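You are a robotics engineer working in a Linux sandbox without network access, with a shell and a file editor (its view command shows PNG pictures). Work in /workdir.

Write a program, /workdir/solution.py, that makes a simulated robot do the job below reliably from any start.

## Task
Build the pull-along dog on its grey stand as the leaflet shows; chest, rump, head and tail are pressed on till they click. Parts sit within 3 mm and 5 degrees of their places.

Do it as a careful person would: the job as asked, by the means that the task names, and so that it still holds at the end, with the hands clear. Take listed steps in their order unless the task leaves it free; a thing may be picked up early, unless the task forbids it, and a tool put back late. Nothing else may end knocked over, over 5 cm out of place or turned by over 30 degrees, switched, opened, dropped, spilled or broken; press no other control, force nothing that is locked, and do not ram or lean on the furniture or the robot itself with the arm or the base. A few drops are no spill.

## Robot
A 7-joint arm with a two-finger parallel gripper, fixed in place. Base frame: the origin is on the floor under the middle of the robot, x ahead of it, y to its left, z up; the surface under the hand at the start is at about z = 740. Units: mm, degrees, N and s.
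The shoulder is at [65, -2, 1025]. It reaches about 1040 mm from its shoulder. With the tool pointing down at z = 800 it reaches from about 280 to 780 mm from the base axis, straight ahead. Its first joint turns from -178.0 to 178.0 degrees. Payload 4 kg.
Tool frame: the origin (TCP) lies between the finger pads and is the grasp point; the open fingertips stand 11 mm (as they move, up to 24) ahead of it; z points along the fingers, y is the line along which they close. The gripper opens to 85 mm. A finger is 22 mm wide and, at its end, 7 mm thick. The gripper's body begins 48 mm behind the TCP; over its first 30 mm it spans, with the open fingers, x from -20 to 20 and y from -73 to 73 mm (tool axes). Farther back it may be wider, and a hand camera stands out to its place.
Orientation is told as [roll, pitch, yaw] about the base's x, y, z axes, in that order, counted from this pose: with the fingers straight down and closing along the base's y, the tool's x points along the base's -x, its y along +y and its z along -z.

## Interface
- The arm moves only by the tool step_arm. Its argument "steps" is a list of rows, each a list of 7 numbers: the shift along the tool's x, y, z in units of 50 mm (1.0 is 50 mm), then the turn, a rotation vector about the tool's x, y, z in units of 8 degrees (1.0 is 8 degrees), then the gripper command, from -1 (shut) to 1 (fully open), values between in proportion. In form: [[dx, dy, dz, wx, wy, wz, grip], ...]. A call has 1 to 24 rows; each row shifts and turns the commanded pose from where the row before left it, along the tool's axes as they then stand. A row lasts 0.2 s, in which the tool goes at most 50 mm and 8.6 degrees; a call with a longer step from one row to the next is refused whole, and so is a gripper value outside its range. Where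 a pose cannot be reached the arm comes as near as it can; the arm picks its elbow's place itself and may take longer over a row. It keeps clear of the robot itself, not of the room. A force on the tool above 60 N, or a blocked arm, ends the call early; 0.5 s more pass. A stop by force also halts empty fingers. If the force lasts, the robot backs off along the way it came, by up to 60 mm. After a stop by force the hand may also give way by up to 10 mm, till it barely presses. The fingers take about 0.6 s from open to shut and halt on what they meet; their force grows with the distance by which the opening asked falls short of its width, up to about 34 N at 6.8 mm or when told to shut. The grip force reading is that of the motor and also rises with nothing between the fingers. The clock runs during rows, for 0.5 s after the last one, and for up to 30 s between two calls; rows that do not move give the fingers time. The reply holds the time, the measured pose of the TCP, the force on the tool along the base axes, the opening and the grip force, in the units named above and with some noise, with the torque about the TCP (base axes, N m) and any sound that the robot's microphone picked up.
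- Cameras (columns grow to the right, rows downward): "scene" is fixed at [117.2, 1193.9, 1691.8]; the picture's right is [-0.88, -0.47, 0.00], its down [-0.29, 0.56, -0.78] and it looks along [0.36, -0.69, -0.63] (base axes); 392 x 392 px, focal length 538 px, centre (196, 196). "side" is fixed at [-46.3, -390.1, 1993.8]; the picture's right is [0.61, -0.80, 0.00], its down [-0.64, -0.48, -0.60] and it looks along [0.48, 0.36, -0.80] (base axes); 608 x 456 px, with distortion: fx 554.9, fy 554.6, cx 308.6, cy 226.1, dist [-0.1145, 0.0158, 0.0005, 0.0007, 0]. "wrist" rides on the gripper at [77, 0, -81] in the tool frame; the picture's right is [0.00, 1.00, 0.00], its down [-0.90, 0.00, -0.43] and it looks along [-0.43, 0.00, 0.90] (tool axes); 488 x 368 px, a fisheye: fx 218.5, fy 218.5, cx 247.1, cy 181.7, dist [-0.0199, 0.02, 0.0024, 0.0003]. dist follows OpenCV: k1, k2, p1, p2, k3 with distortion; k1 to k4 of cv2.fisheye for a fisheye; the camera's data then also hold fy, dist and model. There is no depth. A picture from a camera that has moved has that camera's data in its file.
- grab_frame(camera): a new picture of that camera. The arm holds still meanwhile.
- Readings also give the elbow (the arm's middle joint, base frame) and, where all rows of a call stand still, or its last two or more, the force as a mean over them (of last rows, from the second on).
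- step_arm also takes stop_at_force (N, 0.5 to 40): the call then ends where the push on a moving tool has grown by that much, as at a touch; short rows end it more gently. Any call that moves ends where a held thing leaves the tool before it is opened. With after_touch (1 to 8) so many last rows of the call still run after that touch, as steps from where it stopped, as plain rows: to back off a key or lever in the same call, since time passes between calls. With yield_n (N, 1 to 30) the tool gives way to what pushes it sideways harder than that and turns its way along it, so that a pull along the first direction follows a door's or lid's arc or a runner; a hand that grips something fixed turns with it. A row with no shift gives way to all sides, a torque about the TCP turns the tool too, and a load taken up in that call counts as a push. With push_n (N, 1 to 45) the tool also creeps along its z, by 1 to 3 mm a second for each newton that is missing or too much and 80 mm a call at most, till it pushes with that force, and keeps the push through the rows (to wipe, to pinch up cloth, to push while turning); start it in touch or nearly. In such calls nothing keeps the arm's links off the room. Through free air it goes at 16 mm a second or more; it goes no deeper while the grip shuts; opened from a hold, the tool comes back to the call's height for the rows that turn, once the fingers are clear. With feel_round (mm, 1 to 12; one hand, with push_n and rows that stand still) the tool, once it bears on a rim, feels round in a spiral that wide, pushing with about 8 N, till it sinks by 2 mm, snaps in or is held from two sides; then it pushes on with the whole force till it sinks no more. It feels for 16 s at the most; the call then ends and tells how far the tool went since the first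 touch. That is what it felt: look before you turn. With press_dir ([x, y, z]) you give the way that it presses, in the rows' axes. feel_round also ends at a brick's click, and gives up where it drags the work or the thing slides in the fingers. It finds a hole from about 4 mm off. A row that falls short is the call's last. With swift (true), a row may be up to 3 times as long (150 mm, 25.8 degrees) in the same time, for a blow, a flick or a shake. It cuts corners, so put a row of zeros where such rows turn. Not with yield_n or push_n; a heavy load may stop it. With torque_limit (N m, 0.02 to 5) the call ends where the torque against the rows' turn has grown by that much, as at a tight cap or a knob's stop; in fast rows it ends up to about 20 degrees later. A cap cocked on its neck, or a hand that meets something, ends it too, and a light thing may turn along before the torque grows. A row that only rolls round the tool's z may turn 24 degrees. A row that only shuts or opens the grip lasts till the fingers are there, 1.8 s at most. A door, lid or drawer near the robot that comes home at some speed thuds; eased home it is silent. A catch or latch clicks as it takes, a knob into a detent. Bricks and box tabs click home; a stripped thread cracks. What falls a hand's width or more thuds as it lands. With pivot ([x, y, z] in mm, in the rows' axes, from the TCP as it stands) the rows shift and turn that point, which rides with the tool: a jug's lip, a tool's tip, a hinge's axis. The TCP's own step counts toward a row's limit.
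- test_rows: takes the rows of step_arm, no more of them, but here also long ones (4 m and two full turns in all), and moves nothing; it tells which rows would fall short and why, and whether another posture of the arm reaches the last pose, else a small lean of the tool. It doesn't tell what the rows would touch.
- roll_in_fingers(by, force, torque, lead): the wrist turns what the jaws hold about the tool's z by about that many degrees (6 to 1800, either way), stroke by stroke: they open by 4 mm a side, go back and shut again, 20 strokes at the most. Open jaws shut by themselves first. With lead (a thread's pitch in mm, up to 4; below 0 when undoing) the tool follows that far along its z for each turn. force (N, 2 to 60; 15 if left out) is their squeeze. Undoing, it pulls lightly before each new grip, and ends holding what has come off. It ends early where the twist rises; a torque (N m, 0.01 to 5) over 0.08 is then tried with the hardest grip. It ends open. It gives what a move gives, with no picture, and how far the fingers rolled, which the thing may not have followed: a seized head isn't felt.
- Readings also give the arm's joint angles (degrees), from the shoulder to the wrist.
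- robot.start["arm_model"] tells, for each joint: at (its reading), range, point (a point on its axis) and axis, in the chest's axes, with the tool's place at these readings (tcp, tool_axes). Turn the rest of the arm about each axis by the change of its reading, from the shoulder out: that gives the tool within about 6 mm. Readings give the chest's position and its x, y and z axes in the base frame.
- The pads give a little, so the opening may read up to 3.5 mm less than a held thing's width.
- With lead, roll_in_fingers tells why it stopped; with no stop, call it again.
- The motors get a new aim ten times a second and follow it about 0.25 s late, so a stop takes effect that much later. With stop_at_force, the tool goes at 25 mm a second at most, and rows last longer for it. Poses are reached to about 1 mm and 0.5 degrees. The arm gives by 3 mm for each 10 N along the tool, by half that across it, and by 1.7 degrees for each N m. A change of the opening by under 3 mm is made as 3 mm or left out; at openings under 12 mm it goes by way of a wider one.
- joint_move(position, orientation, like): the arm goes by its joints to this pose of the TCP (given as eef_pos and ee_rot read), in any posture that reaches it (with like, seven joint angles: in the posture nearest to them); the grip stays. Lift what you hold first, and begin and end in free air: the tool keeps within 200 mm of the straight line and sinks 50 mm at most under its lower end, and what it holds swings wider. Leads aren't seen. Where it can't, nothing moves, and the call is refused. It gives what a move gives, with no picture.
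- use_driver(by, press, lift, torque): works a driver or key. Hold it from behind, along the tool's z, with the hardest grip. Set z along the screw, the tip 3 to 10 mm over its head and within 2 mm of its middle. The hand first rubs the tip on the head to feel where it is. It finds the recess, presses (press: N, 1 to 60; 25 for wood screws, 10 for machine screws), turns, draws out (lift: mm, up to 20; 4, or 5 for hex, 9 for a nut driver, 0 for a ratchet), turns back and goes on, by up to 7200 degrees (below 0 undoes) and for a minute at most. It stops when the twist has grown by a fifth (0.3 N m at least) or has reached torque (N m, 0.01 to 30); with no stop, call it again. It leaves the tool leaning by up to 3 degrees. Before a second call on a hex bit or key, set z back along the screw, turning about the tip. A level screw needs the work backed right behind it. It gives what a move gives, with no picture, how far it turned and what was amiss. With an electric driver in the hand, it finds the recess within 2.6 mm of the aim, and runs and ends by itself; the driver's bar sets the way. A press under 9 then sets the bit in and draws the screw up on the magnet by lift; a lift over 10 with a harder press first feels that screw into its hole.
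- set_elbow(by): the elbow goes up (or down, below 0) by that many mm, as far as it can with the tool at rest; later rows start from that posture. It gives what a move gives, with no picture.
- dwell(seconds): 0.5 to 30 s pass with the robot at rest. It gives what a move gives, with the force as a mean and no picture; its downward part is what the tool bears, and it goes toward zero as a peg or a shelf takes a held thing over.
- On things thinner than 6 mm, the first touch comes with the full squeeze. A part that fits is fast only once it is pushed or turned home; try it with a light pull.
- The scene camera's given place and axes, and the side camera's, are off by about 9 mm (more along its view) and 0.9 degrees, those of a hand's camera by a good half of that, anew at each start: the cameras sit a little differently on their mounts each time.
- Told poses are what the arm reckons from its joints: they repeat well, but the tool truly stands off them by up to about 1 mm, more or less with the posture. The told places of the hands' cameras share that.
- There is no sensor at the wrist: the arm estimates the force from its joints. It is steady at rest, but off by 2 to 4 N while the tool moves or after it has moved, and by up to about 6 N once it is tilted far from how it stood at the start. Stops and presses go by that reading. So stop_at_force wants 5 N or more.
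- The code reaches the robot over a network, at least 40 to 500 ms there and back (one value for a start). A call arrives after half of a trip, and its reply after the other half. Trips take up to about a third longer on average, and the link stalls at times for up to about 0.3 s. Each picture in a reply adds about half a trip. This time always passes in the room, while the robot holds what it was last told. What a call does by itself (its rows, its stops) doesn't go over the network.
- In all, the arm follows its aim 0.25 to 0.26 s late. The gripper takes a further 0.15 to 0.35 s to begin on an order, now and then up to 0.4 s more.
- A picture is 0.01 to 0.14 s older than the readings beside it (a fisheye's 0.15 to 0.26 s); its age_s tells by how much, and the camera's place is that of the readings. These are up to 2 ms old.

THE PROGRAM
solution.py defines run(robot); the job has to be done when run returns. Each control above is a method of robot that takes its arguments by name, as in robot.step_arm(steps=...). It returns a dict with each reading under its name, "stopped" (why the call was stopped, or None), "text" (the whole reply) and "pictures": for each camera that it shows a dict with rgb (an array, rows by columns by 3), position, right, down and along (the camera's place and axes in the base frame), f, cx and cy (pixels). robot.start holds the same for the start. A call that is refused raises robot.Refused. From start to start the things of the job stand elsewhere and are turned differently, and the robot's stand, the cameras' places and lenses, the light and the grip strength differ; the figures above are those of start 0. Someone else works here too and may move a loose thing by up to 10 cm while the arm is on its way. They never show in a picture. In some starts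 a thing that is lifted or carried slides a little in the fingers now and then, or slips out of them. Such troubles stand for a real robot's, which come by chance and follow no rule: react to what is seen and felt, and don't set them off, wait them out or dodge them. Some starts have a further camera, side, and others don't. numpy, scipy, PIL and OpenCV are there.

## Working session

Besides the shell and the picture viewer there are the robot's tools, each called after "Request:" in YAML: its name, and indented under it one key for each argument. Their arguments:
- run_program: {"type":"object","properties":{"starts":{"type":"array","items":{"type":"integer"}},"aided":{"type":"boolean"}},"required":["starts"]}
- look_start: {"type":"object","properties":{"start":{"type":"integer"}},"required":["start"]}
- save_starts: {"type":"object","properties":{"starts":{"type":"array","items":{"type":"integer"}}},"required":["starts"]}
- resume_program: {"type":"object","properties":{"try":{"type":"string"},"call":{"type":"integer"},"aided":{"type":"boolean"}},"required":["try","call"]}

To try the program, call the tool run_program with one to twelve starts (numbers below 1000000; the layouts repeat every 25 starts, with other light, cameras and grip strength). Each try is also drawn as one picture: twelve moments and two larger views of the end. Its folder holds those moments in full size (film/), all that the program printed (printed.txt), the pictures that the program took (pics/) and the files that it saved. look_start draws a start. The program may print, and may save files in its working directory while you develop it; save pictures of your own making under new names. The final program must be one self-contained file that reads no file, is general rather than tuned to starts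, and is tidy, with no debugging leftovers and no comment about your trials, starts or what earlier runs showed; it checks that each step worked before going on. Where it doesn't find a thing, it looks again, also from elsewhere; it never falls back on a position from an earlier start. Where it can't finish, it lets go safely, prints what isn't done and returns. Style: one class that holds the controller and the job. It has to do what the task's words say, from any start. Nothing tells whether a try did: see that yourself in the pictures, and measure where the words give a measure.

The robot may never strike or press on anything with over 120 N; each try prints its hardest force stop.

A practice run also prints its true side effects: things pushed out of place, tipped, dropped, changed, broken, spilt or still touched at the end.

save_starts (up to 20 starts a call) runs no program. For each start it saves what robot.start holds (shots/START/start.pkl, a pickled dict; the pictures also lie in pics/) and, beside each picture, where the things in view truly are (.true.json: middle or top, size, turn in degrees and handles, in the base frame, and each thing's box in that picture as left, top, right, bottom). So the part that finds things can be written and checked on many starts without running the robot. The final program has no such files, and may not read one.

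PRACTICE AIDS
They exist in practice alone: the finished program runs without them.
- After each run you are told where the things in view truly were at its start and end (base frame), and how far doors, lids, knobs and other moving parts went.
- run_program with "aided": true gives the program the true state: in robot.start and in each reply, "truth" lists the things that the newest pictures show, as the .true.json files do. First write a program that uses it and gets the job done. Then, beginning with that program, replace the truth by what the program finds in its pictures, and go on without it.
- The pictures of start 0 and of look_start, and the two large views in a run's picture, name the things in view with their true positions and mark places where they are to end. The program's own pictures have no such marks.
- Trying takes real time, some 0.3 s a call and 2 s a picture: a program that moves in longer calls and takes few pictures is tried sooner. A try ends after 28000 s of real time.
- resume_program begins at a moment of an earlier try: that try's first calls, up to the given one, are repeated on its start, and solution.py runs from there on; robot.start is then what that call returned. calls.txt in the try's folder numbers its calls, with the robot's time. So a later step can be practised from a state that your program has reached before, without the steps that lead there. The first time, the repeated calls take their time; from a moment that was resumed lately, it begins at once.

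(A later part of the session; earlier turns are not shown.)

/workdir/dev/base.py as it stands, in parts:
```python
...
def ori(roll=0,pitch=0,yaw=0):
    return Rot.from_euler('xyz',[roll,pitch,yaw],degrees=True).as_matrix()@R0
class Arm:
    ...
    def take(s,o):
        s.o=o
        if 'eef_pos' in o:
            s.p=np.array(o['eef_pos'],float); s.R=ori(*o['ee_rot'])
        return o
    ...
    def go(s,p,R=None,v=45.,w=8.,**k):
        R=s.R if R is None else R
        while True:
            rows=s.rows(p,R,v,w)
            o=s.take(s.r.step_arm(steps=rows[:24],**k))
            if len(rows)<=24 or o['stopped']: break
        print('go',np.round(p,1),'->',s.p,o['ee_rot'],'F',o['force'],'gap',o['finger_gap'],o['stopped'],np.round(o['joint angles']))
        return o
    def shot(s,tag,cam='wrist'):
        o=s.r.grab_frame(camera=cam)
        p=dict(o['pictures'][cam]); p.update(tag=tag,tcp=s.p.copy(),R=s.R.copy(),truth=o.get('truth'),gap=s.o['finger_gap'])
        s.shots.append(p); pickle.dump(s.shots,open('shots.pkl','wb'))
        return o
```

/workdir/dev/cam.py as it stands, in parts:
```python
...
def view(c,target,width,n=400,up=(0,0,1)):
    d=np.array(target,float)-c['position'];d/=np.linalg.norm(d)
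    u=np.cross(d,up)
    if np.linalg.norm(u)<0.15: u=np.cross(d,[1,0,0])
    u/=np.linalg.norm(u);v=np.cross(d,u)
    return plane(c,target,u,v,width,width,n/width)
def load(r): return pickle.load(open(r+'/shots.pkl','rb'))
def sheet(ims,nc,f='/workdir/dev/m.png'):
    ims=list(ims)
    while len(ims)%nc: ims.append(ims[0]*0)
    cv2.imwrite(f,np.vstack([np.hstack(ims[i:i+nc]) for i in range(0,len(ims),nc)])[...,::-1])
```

View /workdir/dev/m.png

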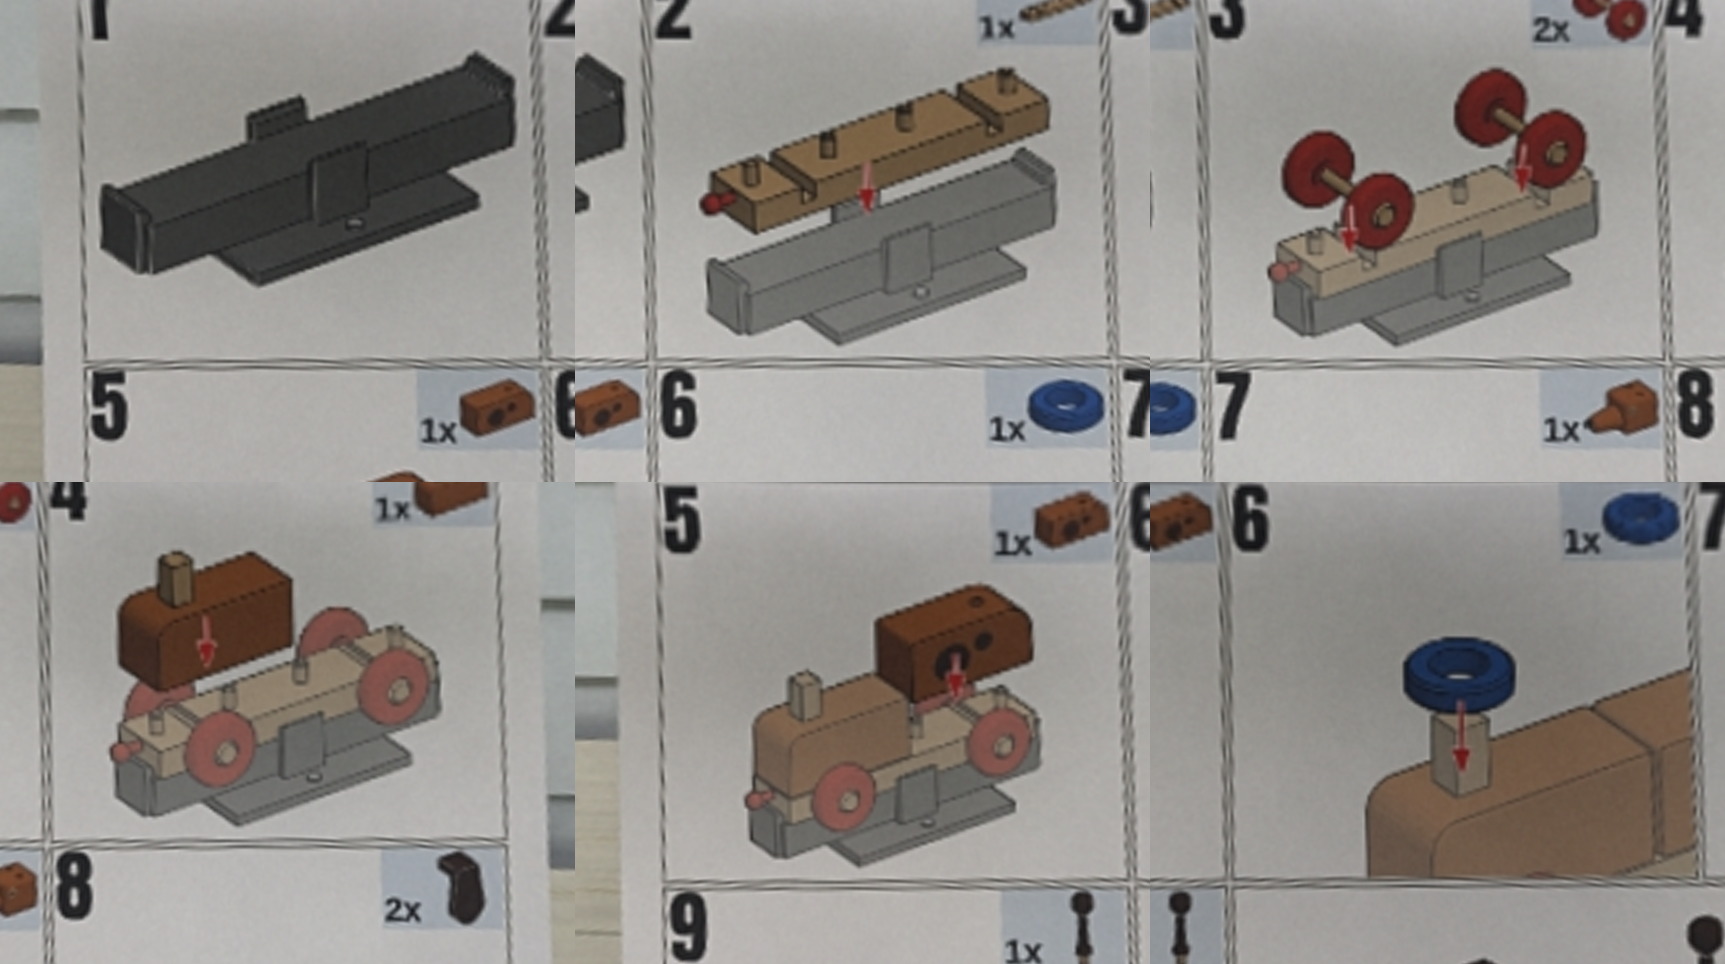

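View /workdir/dev/m2.png

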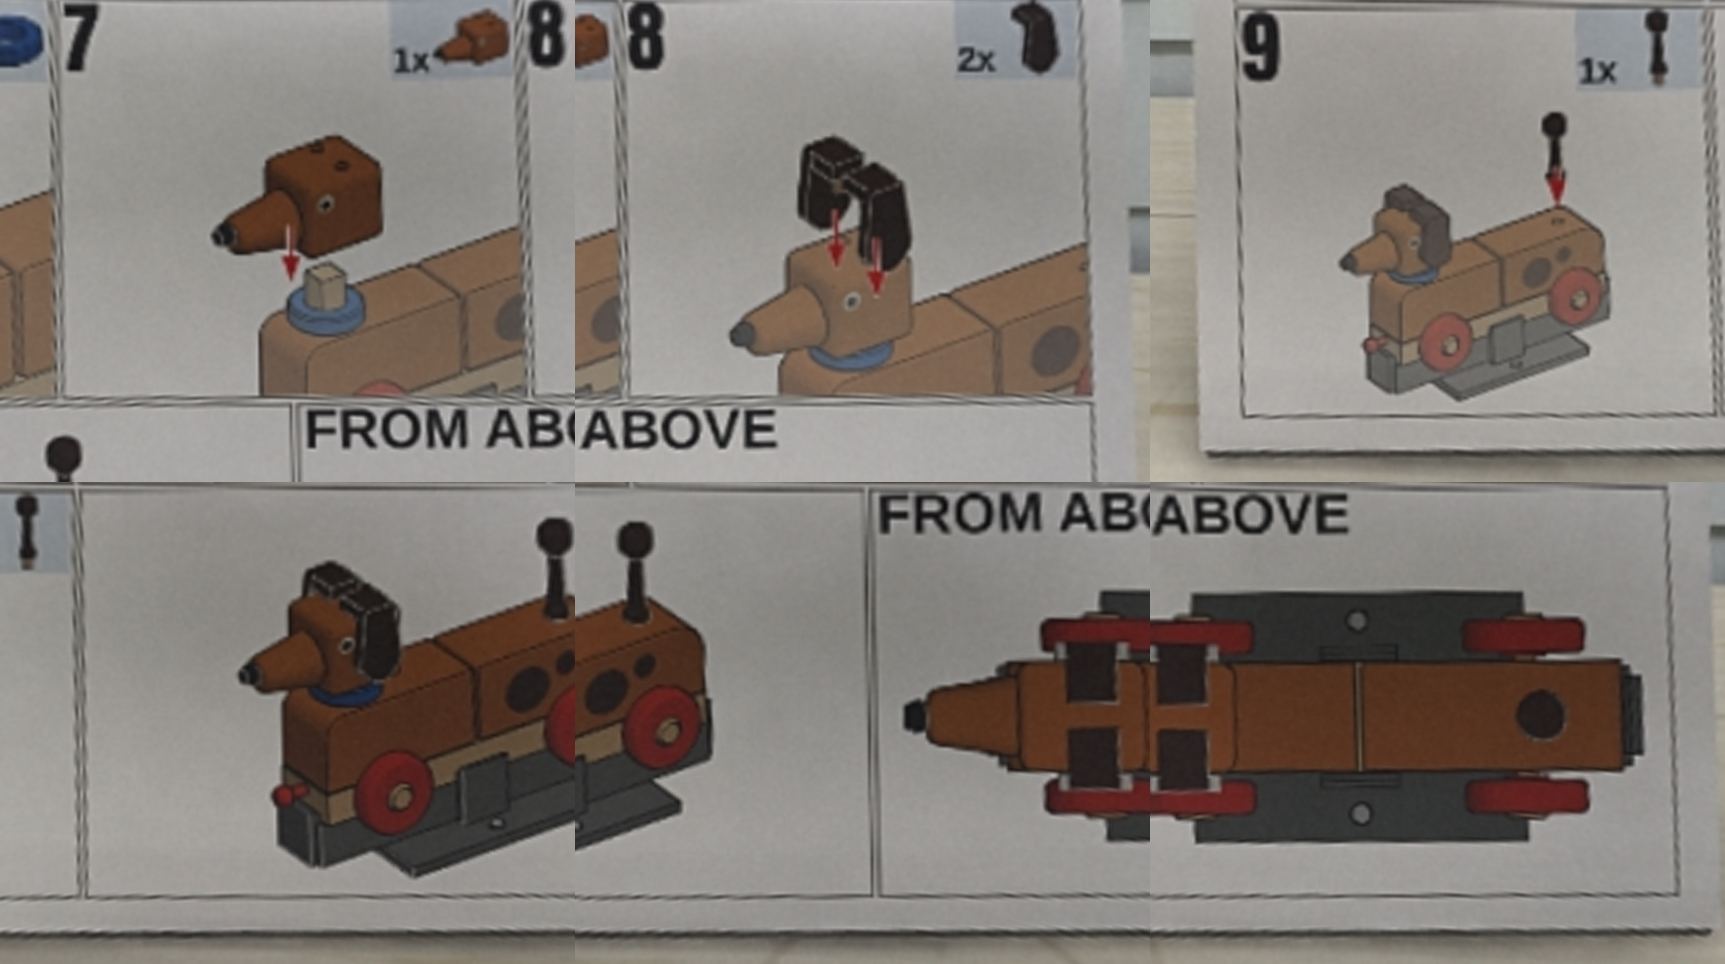

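```bash
cd /workdir
cat dev/base.py > solution.py; cat >> solution.py <<'E'
def run(robot):
    a=Arm(robot)
    T=[('stand',[608,88,765],170),('chassis',[521,280,755],150),('wheel',[649,421,762],125),('collar',[518,545,745],125),('head',[509,103,761],135),('chest',[500,-48,760],135),('rump',[405,-251,762],135),('tail',[615,-350,800],140),('ear',[725,-180,746],125)]
    for name,P,d in T:
        P=np.array(P,float)
        az=np.degrees(np.arctan2(P[1],P[0]))
        for pitch,yaw,roll in ((20,0,0),(-25,0,0),(0,70,0),(0,-70,0),(-20,-100,0),(-20,100,0)):
            R=ori(roll,pitch,yaw+az)
            look=R@np.array([-np.sin(np.radians(10)),0,np.cos(np.radians(10))])
            cam=P-look*d
            tcp=cam-R@np.array([77,0,-81])
            while tcp[2]<(850 if name=='tail' else 822): tcp=tcp-look*3
            if tcp[0]>745 and tcp[1]>-130: continue
            a.go([a.p[0],a.p[1],max(a.p[2],890)])
            a.go([tcp[0],tcp[1],max(tcp[2],890)],R)
            a.go(tcp,R); robot.dwell(seconds=0.5); a.take(robot.dwell(seconds=0.5)); a.shot(name)
        a.go([a.p[0],a.p[1],930]); a.go([a.p[0],a.p[1],930],ori(0,0,az))
E
python3 - <<'E'
import pickle,numpy as np,cv2
ims=[]
for s in range(12):
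    d=pickle.load(open(f'/workdir/shots/{s}/start.pkl','rb'))
    ims.append(cv2.resize(d['pictures']['wrist']['rgb'][190:],None,fx=1,fy=1))
cv2.imwrite('/workdir/dev/m.png',np.vstack([np.hstack(ims[i:i+3]) for i in range(0,12,3)])[...,::-1])
E
```

```text
(no output)
```

View /workdir/dev/m.png

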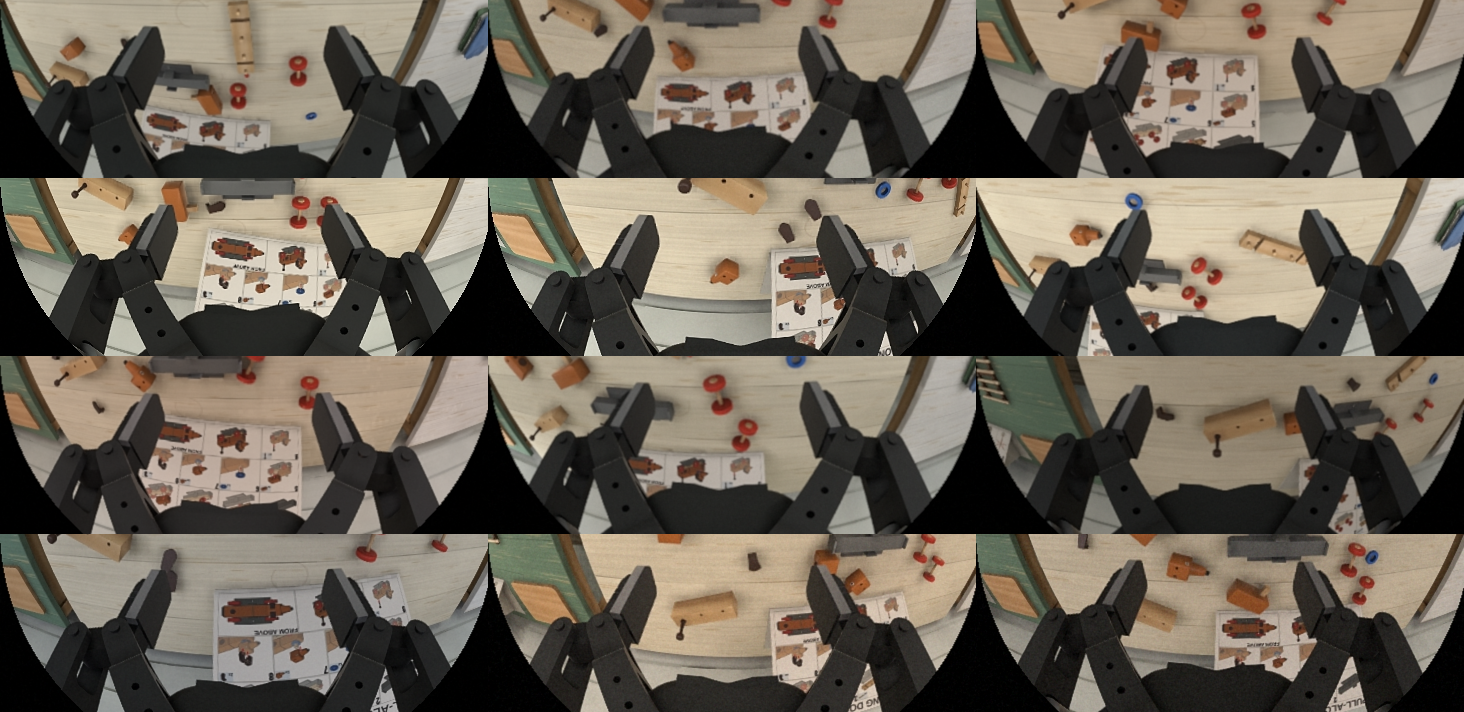

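Request:
run_program:
  starts: [9]
  aided: true

```text
start 9: the program ran to its end; ended at 575 s after 342 calls; force stops 0; side effects: none; picture: runs/006_start9/film.png
truly, at the start (base frame, mm): toy chassis middle [521.0, 280.0, 755.0], turned 75.0 degrees; pair of toy wheels middle [656.0, 199.0, 762.0], turned -96.0 degrees; pair of toy wheels middle [649.0, 421.0, 762.0], turned -98.0 degrees; toy collar middle [518.0, 545.0, 745.0], turned 156.0 degrees; toy ear middle [751.0, -184.0, 746.0], turned -101.0 degrees; toy ear middle [700.0, -177.0, 746.0], turned -117.0 degrees; toy dog chest middle [500.0, -48.0, 760.0], turned -83.0 degrees; spotted toy rump middle [405.0, -251.0, 762.0], turned 72.0 degrees; toy dog head middle [509.0, 103.0, 761.0], turned 131.0 degrees; toy tail middle [610.0, -366.0, 811.0], turned -116.0 degrees; pull-along dog leaflet middle [861.0, 117.0, 873.0], turned -88.0 degrees; peg block middle [632.0, -321.0, 765.0], turned -116.0 degrees
truly, at the end (base frame, mm): toy chassis middle [521.0, 280.0, 755.0], turned 75.0 degrees; pair of toy wheels middle [656.0, 199.0, 762.0], turned -96.0 degrees; pair of toy wheels middle [649.0, 421.0, 762.0], turned -98.0 degrees; toy collar middle [518.0, 545.0, 745.0], turned 156.0 degrees; toy ear middle [751.0, -184.0, 746.0], turned -101.0 degrees; toy ear middle [700.0, -177.0, 746.0], turned -117.0 degrees; toy dog chest middle [500.0, -48.0, 760.0], turned -83.0 degrees; spotted toy rump middle [405.0, -251.0, 762.0], turned 72.0 degrees; toy dog head middle [509.0, 103.0, 761.0], turned 131.0 degrees; toy tail middle [610.0, -366.0, 811.0], turned -116.0 degrees; peg block middle [632.0, -321.0, 765.0], turned -116.0 degrees; pull-along dog leaflet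 middle [861.0, 117.0, 873.0], turned -88.0 degrees
  916.2] -> [ 673.9 -284.8  916.2] [-0.4, 5.6, -25.0] F [-0.2, -1.1, 0.9] gap 85.2 None [ -21.   73.   86.    7.  -83.  112. -176.]
go [ 746.3 -185.3  890. ] -> [ 746.4 -185.6  890. ] [-0.2, -25.2, -13.7] F [-1.2, -1.3, 0.0] gap 85.2 None [  18.   73.   92.   74.  -92.   78. -135.]
go [ 746.3 -185.3  822.3] -> [ 745.7 -184.1  821.8] [-0.1, -25.0, -13.8] F [-0.9, -1.2, 1.2] gap 85.2 None [  18.   78.   88.   77.  -97.   74. -132.]
go [ 745.6 -184.4  890. ] -> [ 746.  -184.7  890.2] [0.1, -24.8, -13.9] F [-1.3, -0.9, -0.4] gap 85.2 None [  17.   73.   92.   74.  -91.   79. -136.]
go [ 752.4 -139.3  890. ] -> [ 752.2 -139.9  889.9] [0.1, 0.2, 55.8] F [-1.0, -1.5, 0.4] gap 85.2 None [  -3.   74.   85.   18.  -80.  104. -103.]
go [ 752.4 -139.3  823.6] -> [ 752.8 -138.9  824. ] [-0.1, -0.1, 56.2] F [-0.8, -1.2, -0.2] gap 85.2 None [  2.  79.  87.  30. -82.  98. -96.]
go [ 752.9 -138.9  890. ] -> [ 752.4 -138.9  889.5] [-0.2, 0.0, 56.2] F [-0.1, -2.5, -0.1] gap 85.2 None [  -2.   74.   85.   19.  -80.  103. -102.]
go [ 730.2 -228.8  890. ] -> [ 739.3 -189.6  889.7] [0.0, -0.4, -23.0] F [-1.6, -1.9, 0.6] gap 85.2 None [  -5.   75.   91.   22.  -86.  104. -176.]
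go [ 730.2 -228.8  823.6] -> [ 737.4 -190.6  887.7] [0.1, -0.4, -24.5] F [-1.1, -0.7, 0.3] gap 85.2 None [  -4.   75.   91.   24.  -85.  104. -176.]
go [ 737.5 -190.5  890. ] -> [ 737.3 -190.5  890. ] [0.1, -0.4, -24.5] F [-1.2, -0.4, 0.1] gap 85.2 None [  -5.   75.   91.   23.  -85.  104. -176.]
go [ 714.  -204.7  890. ] -> [ 736.6 -190.3  889.3] [-0.1, -1.2, -25.7] F [0.3, -1.4, -0.3] gap 85.2 None [  -3.   75.   92.   27.  -85.  103. -175.]
go [ 714.  -204.7  822.7] -> [ 735.3 -190.4  888.4] [-0.2, -1.7, -27.0] F [-0.9, -0.8, -0.2] gap 85.2 None [  -2.   75.   92.   30.  -84.  102. -175.]
go [ 735.1 -190.6  890. ] -> [ 735.  -190.7  889.8] [-0.2, -1.6, -27.0] F [-0.5, -0.9, -0.8] gap 85.2 None [  -2.   75.   92.   29.  -84.  102. -175.]
go [ 726.9 -153.   890. ] -> [ 726.8 -153.2  890.1] [0.2, -20.3, 86.1] F [-1.1, -1.7, 0.0] gap 85.2 None [-12.  75.  82.  20. -96. 110. -67.]
go [ 726.9 -153.   822.7] -> [ 727.4 -153.3  823.8] [0.0, -19.7, 86.2] F [-0.7, -0.8, -0.1] gap 85.2 None [ -8.  80.  84.  29. -97. 106. -60.]
go [ 726.5 -152.9  930. ] -> [ 726.7 -152.2  930.6] [0.1, -19.5, 86.2] F [-0.9, -0.9, -0.6] gap 85.2 None [-18.  73.  79.   5. -97. 112. -77.]
go [ 726.7 -152.2  930. ] -> [ 727.3 -152.7  929.5] [0.2, -0.1, -14.2] F [-1.5, -1.5, 0.1] gap 85.2 None [   0.   72.   93.   28.  -84.  107. -165.]
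```

```bash
cd /workdir; cat > dev/closeups.py <<'E'
import sys; sys.path.insert(0,'/workdir/dev')
from cam import *
S=load('/workdir/runs/006_start9')
T={'stand':([608,88,760],230),'chassis':([521,280,755],230),'wheel':([649,421,762],100),'collar':([518,545,745],60),'head':([509,103,761],110),'chest':([500,-48,760],130),'rump':([405,-251,762],130),'tail':([620,-345,800],150),'ear':([725,-180,746],100)}
ims=[]
for i,c in enumerate(S):
    if c['tag'] in sys.argv[1:]:
        im=view(c,*T[c['tag']],n=400); cv2.putText(im,f"{i} {c['tag']}",(4,16),0,0.5,(0,0,255),1); ims.append(im)
sheet(ims,4)
E
python3 dev/closeups.py stand chassis
```

```text
(no output)
```

View /workdir/dev/m.png

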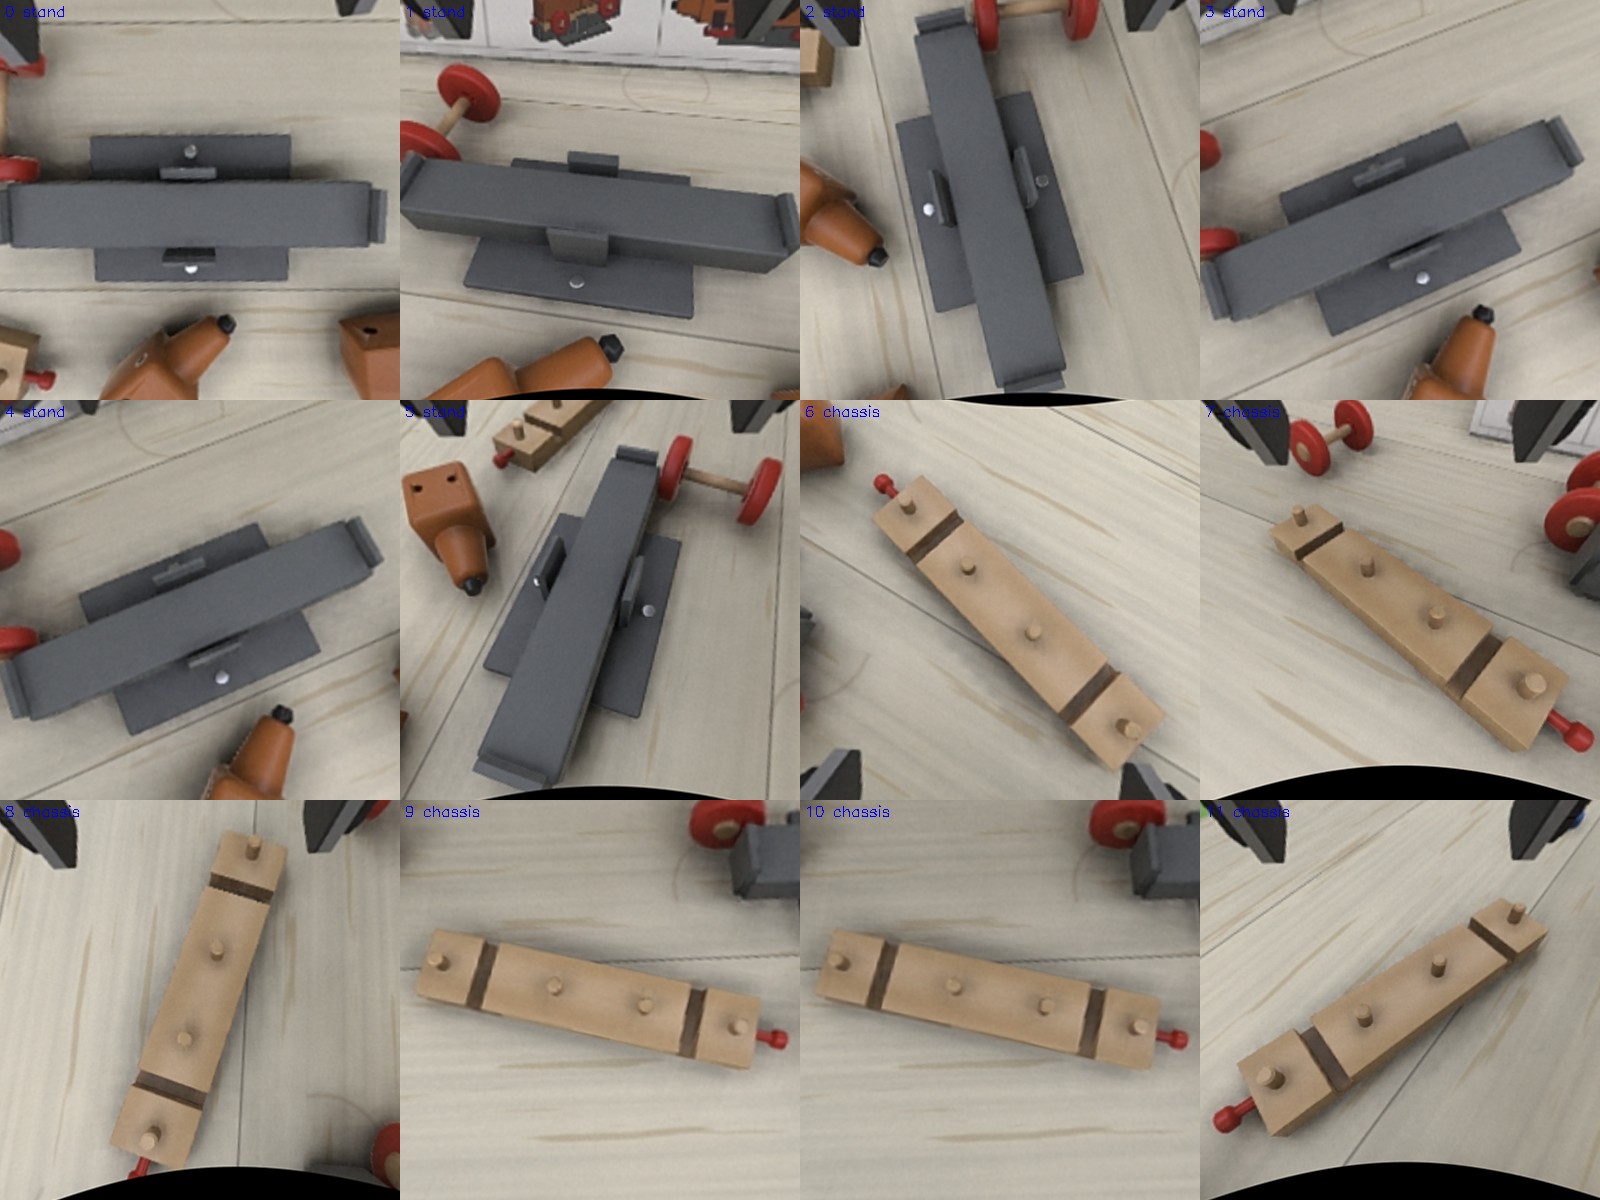

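```bash
cd /workdir; sed -i 's/n=400/n=300/; s/sheet(ims,4)/sheet(ims,6)/' dev/closeups.py; python3 dev/closeups.py wheel collar head chest rump tail ear
```

```text
(no output)
```

View /workdir/dev/m.png

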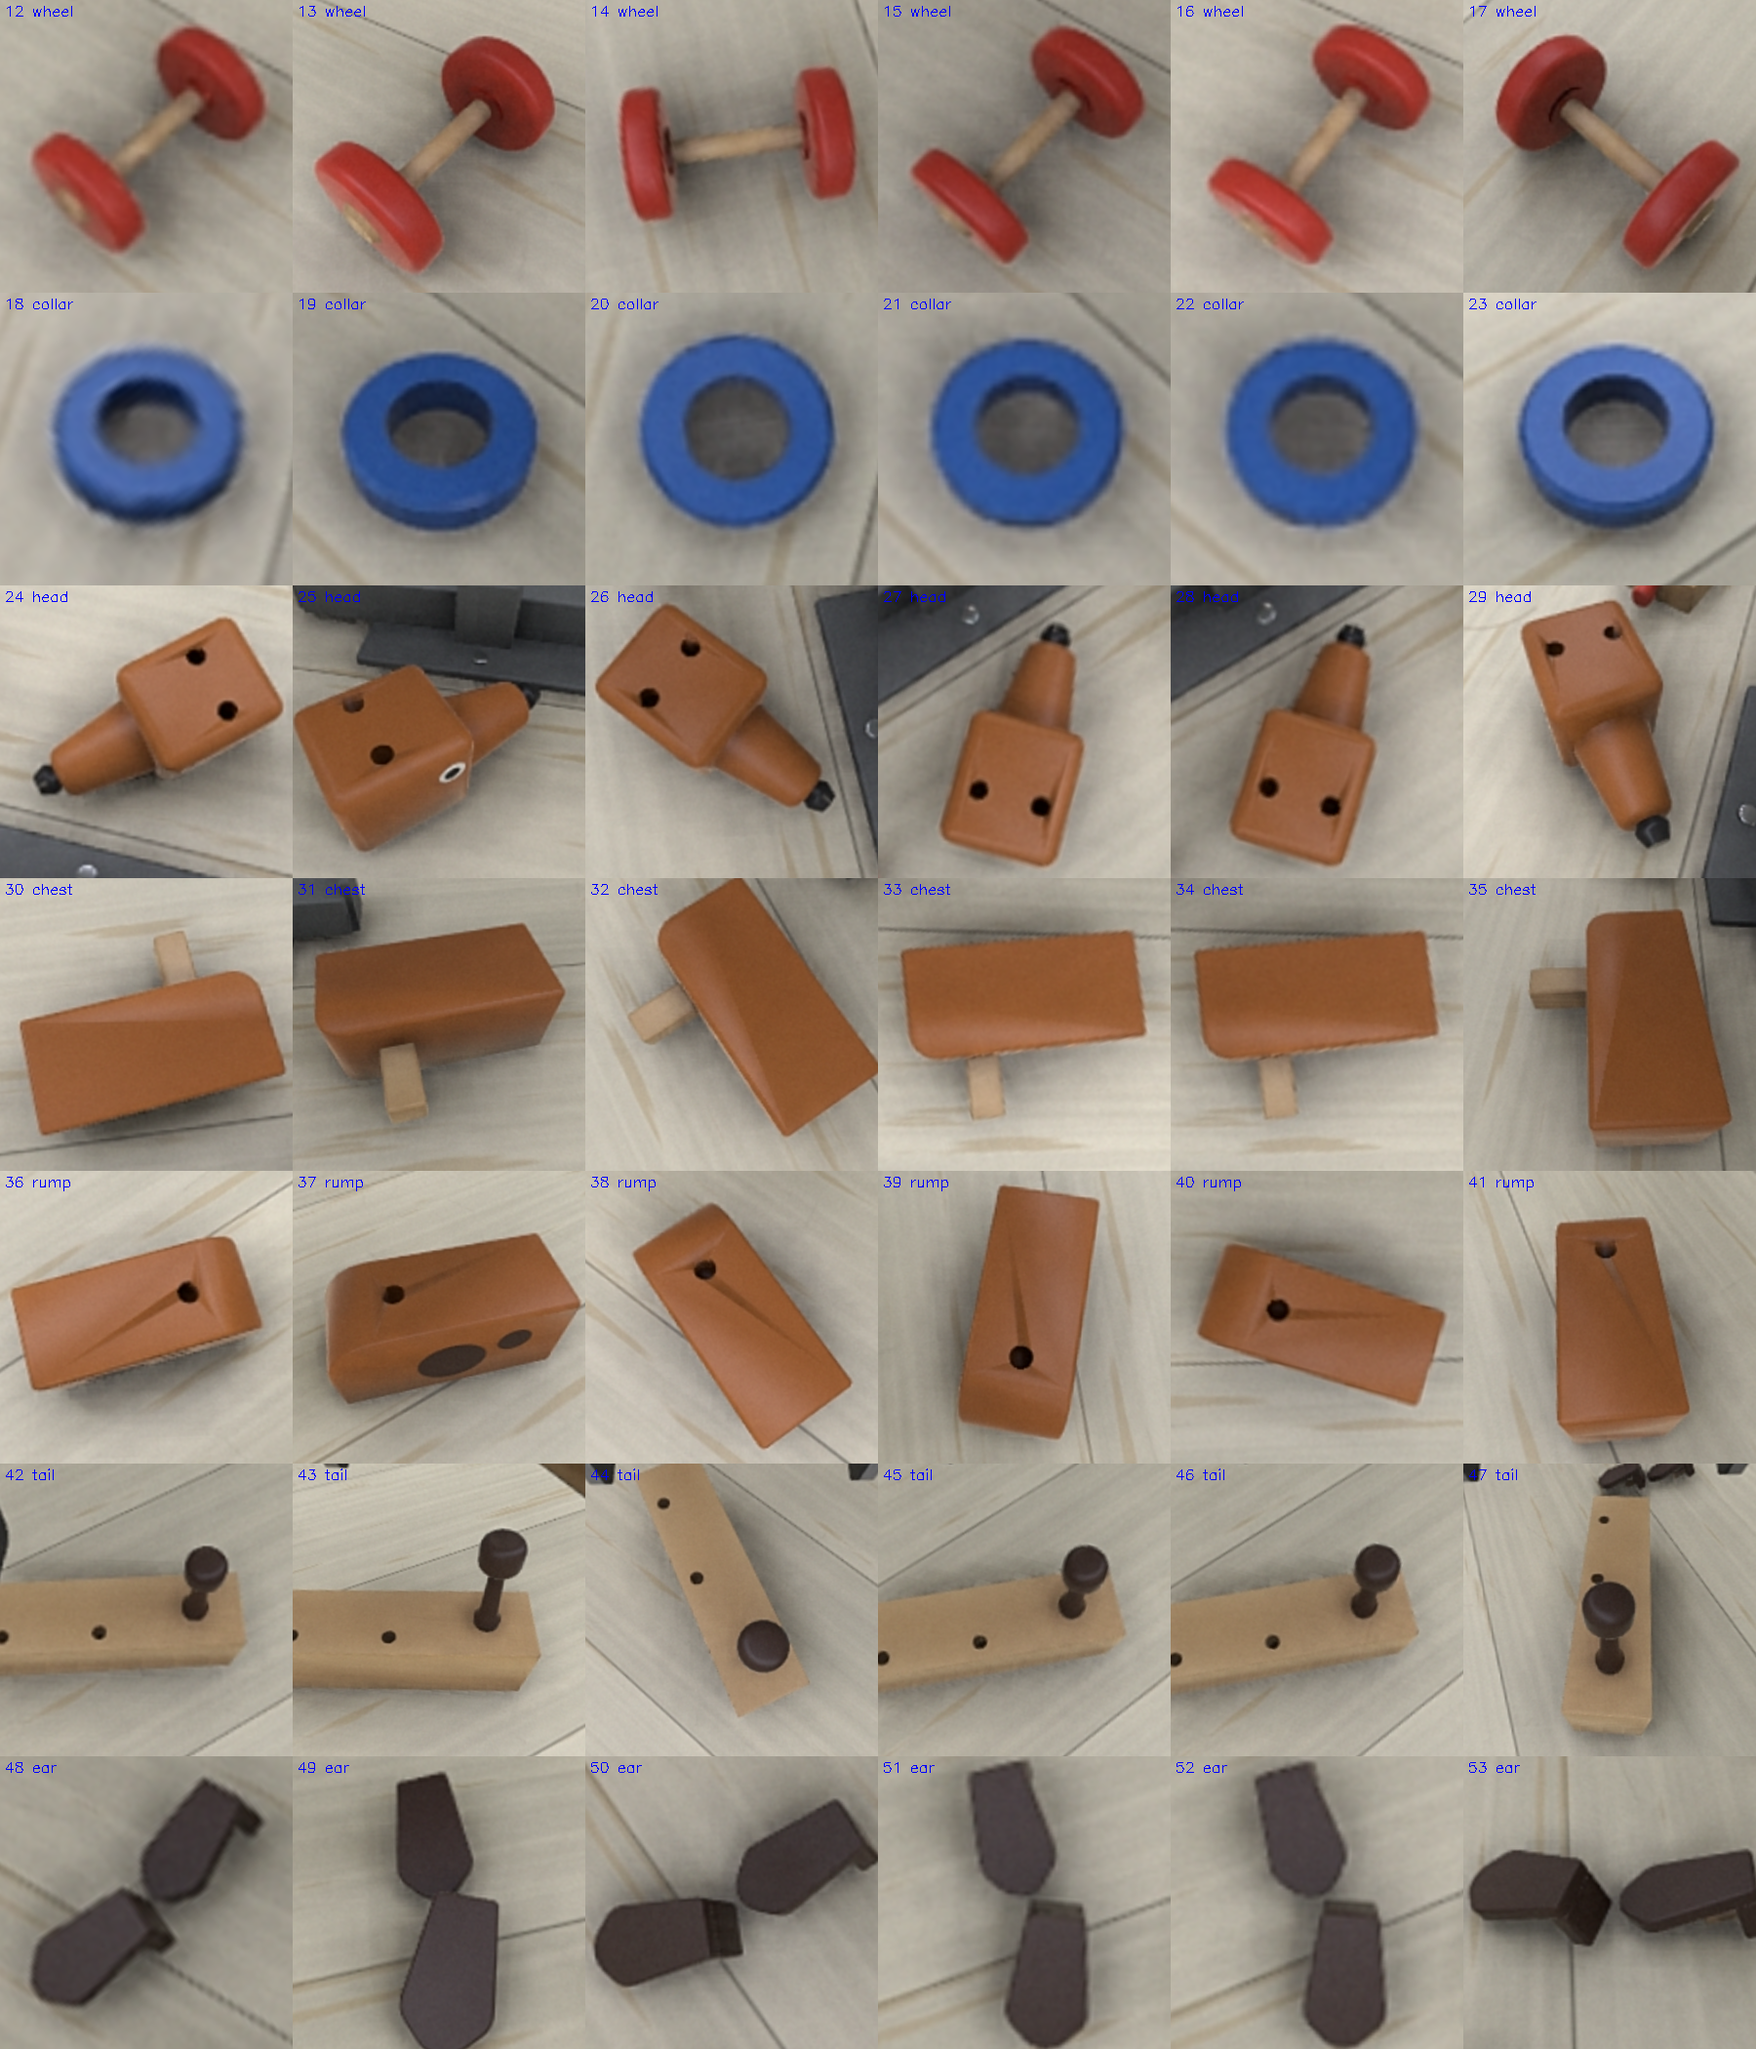

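```bash
cd /workdir; cat > dev/kin.py <<'E'
import numpy as np
from scipy.spatial.transform import Rotation as Rot
class Kin:
    def __init__(s,start):
        m=start['arm_model']; C=np.array(start['chest axes']).T; c=np.array(start['chest position'])
        s.at=np.array(m['at']); s.rng=np.array(m['range'])
        s.pt=np.array(m['point'])@C.T+c; s.ax=np.array(m['axis'])@C.T; s.ax/=np.linalg.norm(s.ax,axis=1)[:,None]
        s.tcp=C@m['tcp']+c; s.R=C@np.array(m['tool_axes']).T
    def fk(s,q):
        R=np.eye(3);t=np.zeros(3);P=[];A=[]
        for i in range(7):
            P.append(R@s.pt[i]+t);A.append(R@s.ax[i])
            r=Rot.from_rotvec(s.ax[i]*np.radians(q[i]-s.at[i])).as_matrix()
            t=t+R@(s.pt[i]-r@s.pt[i]);R=R@r
        return R@s.tcp+t,R@s.R,np.array(P),np.array(A)
    def ik(s,p,R,q0,it=80):
        q=np.array(q0,float)
        for k in range(it):
            t,Rt,P,A=s.fk(q)
            e=np.r_[p-t,300*Rot.from_matrix(R@Rt.T).as_rotvec()]
            if np.linalg.norm(e)<0.3: return q
            J=np.vstack([np.cross(A,t-P).T,300*A.T])
            d=np.degrees(J.T@np.linalg.solve(J@J.T+400*np.eye(6),e))
            q=q+d*min(1,15/np.abs(d).max())
            q[::2]=(q[::2]+180)%360-180
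            q[1::2]=np.clip(q[1::2],s.rng[1::2,0],s.rng[1::2,1])
        return None
E
python3 - <<'E'
import sys,pickle; sys.path.insert(0,'/workdir/dev')
from kin import *
np.set_printoptions(precision=2,suppress=True)
for n in (0,9,17):
    st=pickle.load(open(f'/workdir/shots/{n}/start.pkl','rb'))
    k=Kin(st); t,R,P,A=k.fk(np.zeros(7)); print(t,R.ravel(),'\n',np.hstack([P,A]))
print(k.fk([63.9, 17.3, -2.0, 84.9, 0.6, 78.0, 114.2])[:2])
E
sed -n 2,40p runs/006_start9/printed.txt | cut -c1-170; head -30 runs/006_start9/calls.txt | tr '\n' ';'
```

```text
[  59.9     1.41 2069.58] [-1. -0.  0.  0. -1.  0.  0.  0.  1.] 
 [[  60.      0.09  896.5     0.      0.      1.  ]
 [  59.96   -5.28 1024.9     0.      1.      0.  ]
 [  60.01  -11.71 1235.3    -0.     -0.     -1.  ]
 [  59.98   -5.25 1445.71    0.      1.     -0.  ]
 [  60.04    1.15 1654.18   -0.      0.     -1.  ]
 [  59.99    1.3  1760.08    0.      1.     -0.  ]
 [  59.98    1.41 1927.58   -0.     -0.     -1.  ]]
[  60.15    1.53 2069.43] [-1.  0.  0. -0. -1. -0.  0. -0.  1.] 
 [[  60.1     0.2   896.4     0.      0.      1.  ]
 [  60.07   -5.15 1024.8    -0.      1.      0.  ]
 [  60.12  -11.52 1235.22    0.      0.     -1.  ]
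 [  60.12   -5.21 1445.56   -0.      1.      0.  ]
 [  60.16    1.17 1653.95    0.      0.     -1.  ]
 [  60.13    1.34 1759.93   -0.      1.      0.  ]
 [  60.16    1.53 1927.33   -0.      0.     -1.  ]]
[  59.97    1.19 2069.4 ] [-1. -0. -0.  0. -1.  0. -0.  0.  1.] 
 [[  59.9    -0.21  896.4     0.      0.      1.  ]
 [  59.85   -5.61 1024.8     0.      1.      0.  ]
 [  59.92  -11.92 1235.26    0.      0.     -1.  ]
 [  59.89   -5.6  1445.55    0.      1.      0.  ]
 [  59.85    0.78 1654.01   -0.     -0.     -1.  ]
 [  59.9     0.95 1759.9     0.      1.      0.  ]
 [  59.9     1.14 1927.3     0.     -0.     -1.  ]]
(array([ 238.56,  391.92, 1050.76]), array([[-1., -0., -0.],
       [-0.,  1., -0.],
       [ 0., -0., -1.]]))
go [681.4  98.6 890. ] -> [669.9  88.2 897.7] [-0.3, 18.1, 7.7] F [-1.1, -1.4, 0.4] gap 85.2 None [  12.   72.   47.   12.  -43.  117. -175.]
go [681.4  98.6 830. ] -> [674.2  92.5 863.9] [-0.2, 18.7, 7.7] F [-0.5, -0.6, 0.3] gap 85.2 None [  14.   76.   65.   12.  -61.  117. -174.]
go [674.2  92.6 890. ] -> [673.3  92.2 881.1] [0.1, 18.3, 7.8] F [-0.5, -1.7, 0.6] gap 85.2 None [  12.   75.   55.   10.  -52.  117. -176.]
go [614.4  88.9 890. ] -> [613.7  89.  890.9] [-0.2, -24.7, 8.6] F [-0.6, -0.8, 0.0] gap 85.2 None [  49.   42.   64.  106.  -68.   44. -124.]
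go [614.4  88.9 863.4] -> [614.2  88.1 861.9] [0.2, -25.0, 7.8] F [0.3, -1.0, -0.3] gap 85.2 None [  47.   44.   60.  108.  -73.   40. -120.]
go [614.2  88.3 890. ] -> [613.9  89.3 891. ] [0.2, -25.0, 7.9] F [-1.1, -0.5, 0.1] gap 85.2 None [  49.   42.   63.  107.  -68.   43. -124.]
go [617.7 134.5 890. ] -> [618.3 133.8 889.3] [0.0, -0.2, 78.5] F [-0.3, -1.4, 0.9] gap 85.2 None [ 38.  50.  51.  73. -39.  74. -89.]
go [617.7 134.5 851.4] -> [617.5 134.5 852.1] [-0.3, 0.3, 78.4] F [-1.5, -1.2, 1.0] gap 85.2 None [ 38.  53.  51.  76. -41.  70. -87.]
go [617.5 134.5 890. ] -> [618.1 134.6 888.8] [-0.3, 0.3, 78.4] F [-1.1, -1.5, 0.6] gap 85.2 None [ 38.  51.  52.  73. -39.  74. -89.]
go [630.5  46.2 890. ] -> [626.3  65.5 888.4] [-0.2, 0.3, -33.4] F [0.7, -0.6, 0.5] gap 85.2 None [  38.   80.  109.   74.  -85.  111. -175.]
go [630.5  46.2 851.4] -> [626.3  65.4 888.7] [-0.1, 0.3, -33.4] F [0.6, -0.6, 0.3] gap 85.2 None [  38.   80.  109.   74.  -85.  111. -175.]
go [626.3  65.4 890. ] -> [626.2  65.6 889.6] [-0.2, 0.3, -33.4] F [-0.8, -0.9, 0.0] gap 85.2 None [  38.   80.  110.   74.  -86.  112. -175.]
go [607.5  72.9 890. ] -> [625.4  63.9 890.2] [-0.2, 0.0, -33.7] F [-1.1, -1.4, -0.6] gap 85.2 None [  37.   84.  117.   74.  -92.  117. -175.]
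go [607.5  72.9 862.4] -> [624.5  65.3 889.4] [-0.1, 0.1, -33.7] F [-0.4, -1.5, 0.2] gap 85.2 None [  37.   83.  115.   74.  -90.  116. -175.]
go [624.5  65.1 890. ] -> [624.3  65.2 889.5] [-0.2, 0.1, -33.7] F [-0.1, -1.4, 1.3] gap 85.2 None [  38.   83.  114.   74.  -89.  115. -175.]
go [603.3 102.3 890. ] -> [603.2 102.2 890.2] [-0.4, -19.9, 108.4] F [-1.0, -1.5, 0.1] gap 85.2 None [ 32.  61.  74.  74. -70. 100. -35.]
go [603.3 102.3 862.4] -> [603.  102.3 862.3] [0.1, -19.7, 108.1] F [1.1, -0.6, 0.1] gap 85.2 None [ 32.  64.  73.  76. -71.  98. -34.]
go [602.9 102.5 930. ] -> [603.4 101.7 930.5] [0.1, -19.9, 108.0] F [0.0, -0.7, -0.9] gap 85.2 None [ 30.  57.  72.  70. -66. 102. -39.]
go [603.4 101.7 930. ] -> [603.8 101.8 929.5] [-0.1, -0.1, 7.9] F [-0.3, -0.7, 0.8] gap 85.2 None [  46.   65.   93.   75.  -66.   99. -140.]
go [603.8 101.8 929.5] -> [603.6 102.3 929.9] [0.0, -0.1, 8.1] F [0.0, -1.2, 0.6] gap 85.2 None [  46.   65.   93.   75.  -66.   99. -140.]
go [586.9 315.4 890. ] -> [586.  308.7 890. ] [-0.2, 19.6, 27.8] F [-0.2, -2.3, 0.5] gap 85.2 None [  35.   73.   54.   14.  -49.  118. -176.]
go [586.9 315.4 823.9] -> [586.2 316.1 824.4] [-0.1, 19.8, 28.4] F [-0.2, -2.0, 0.1] gap 85.2 None [  38.   76.   53.   21.  -48.  110. -172.]
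go [586.3 316.1 890. ] -> [585.7 315.4 877.9] [-0.1, 19.7, 28.4] F [0.1, -2.0, 0.4] gap 85.2 None [  36.   75.   60.   13.  -56.  118. -176.]
go [536.8 288.5 890. ] -> [536.5 287.5 890.7] [0.4, -25.1, 28.1] F [0.1, 0.0, 1.3] gap 85.2 None [  73.   44.   67.  108.  -70.   45. -124.]
go [536.8 288.5 837. ] -> [537.3 288.7 836.8] [-0.2, -25.2, 28.4] F [-1.1, -0.3, 1.1] gap 85.2 None [  70.   48.   60.  110.  -80.   40. -116.]
go [537.3 288.7 890. ] -> [537.6 288.8 889.2] [-0.3, -24.9, 28.4] F [0.0, -1.1, 1.4] gap 85.2 None [  73.   44.   66.  107.  -69.   44. -126.]
go [513.8 329.9 890. ] -> [513.5 330.2 890.6] [0.0, 0.2, 98.5] F [-0.1, -1.5, 0.1] gap 85.2 None [ 63.  50.  54.  76. -40.  74. -89.]
go [513.8 329.9 824.7] -> [514.  329.9 824.7] [-0.3, -0.2, 97.9] F [0.6, -0.7, -0.1] gap 85.2 None [ 62.  54.  52.  81. -44.  66. -86.]
go [513.6 329.9 890. ] -> [513.4 330.2 890.6] [-0.4, -0.2, 97.9] F [-0.4, -2.1, -0.1] gap 85.2 None [ 63.  50.  54.  77. -40.  73. -90.]
go [558.6 246.4 890. ] -> [549.7 262.4 890.1] [0.0, 0.2, -14.3] F [-0.2, -1.4, 0.6] gap 85.2 None [  61.   81.  111.   78.  -85.  112. -175.]
go [558.6 246.4 824.7] -> [549.6 262.1 889.1] [0.0, 0.1, -14.7] F [-0.5, -1.2, 0.9] gap 85.2 None [  60.   84.  116.   78.  -90.  117. -175.]
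go [549.6 262.  890. ] -> [549.4 261.8 890.2] [0.1, 0.2, -14.8] F [-0.2, -0.8, 0.5] gap 85.2 None [  60.   83.  115.   78.  -89.  116. -175.]
go [528.8 256.2 890. ] -> [549.5 261.8 889.9] [0.0, 0.2, -14.8] F [-0.3, -1.0, 0.0] gap 85.2 None [  60.   83.  115.   78.  -89.  116. -175.]
go [528.8 256.2 835.1] -> [549.5 261.8 890. ] [0.1, 0.2, -14.8] F [-0.7, -0.9, 0.3] gap 85.2 None [  60.   83.  115.   78.  -89.  116. -175.]
go [549.5 261.8 890. ] -> [549.5 261.8 890. ] [0.1, 0.2, -14.8] F [-0.5, -1.1, 0.4] gap 85.2 None [  60.   83.  115.   78.  -89.  116. -175.]
go [505.5 299.7 890. ] -> [505.8 299.2 889.7] [0.1, -19.9, 128.5] F [-0.5, -0.3, 0.1] gap 85.2 None [ 57.  62.  77.  79. -71. 101. -34.]
go [505.5 299.7 835.1] -> [504.7 300.1 835. ] [0.2, -20.2, 128.1] F [0.6, -2.3, -1.1] gap 85.2 None [ 57.  66.  75.  82. -74.  97. -32.]
go [504.6 300.2 930. ] -> [504.8 300.1 930.7] [0.1, -20.0, 128.1] F [-0.6, -1.1, 1.3] gap 85.2 None [ 56.  57.  75.  76. -66. 101. -39.]
go [504.8 300.1 930. ] -> [504.6 299.9 928.6] [0.1, 0.1, 28.4] F [-0.5, -2.3, 0.3] gap 85.2 None [  71.   66.   96.   79.  -67.  100. -140.]
1 1.0 s step_arm;2 3.9 s step_arm;3 5.4 s step_arm;4 6.9 s dwell;5 8.5 s dwell;6 9.0 s grab_frame;7 10.4 s step_arm;8 13.4 s step_arm;9 14.6 s step_arm;10 16.1 s dwell;11 17.6 s dwell;12 18.2 s grab_frame;13 19.6 s step_arm;14 22.7 s step_arm;15 24.7 s step_arm;16 26.2 s dwell;17 27.7 s dwell;18 28.3 s grab_frame;19 30.5 s step_arm;20 35.0 s step_arm;21 36.2 s step_arm;22 37.7 s dwell;23 39.2 s dwell;24 39.9 s grab_frame;25 41.4 s step_arm;26 42.6 s step_arm;27 43.8 s step_arm;28 45.3 s dwell;29 46.8 s dwell;30 47.3 s grab_frame;
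```

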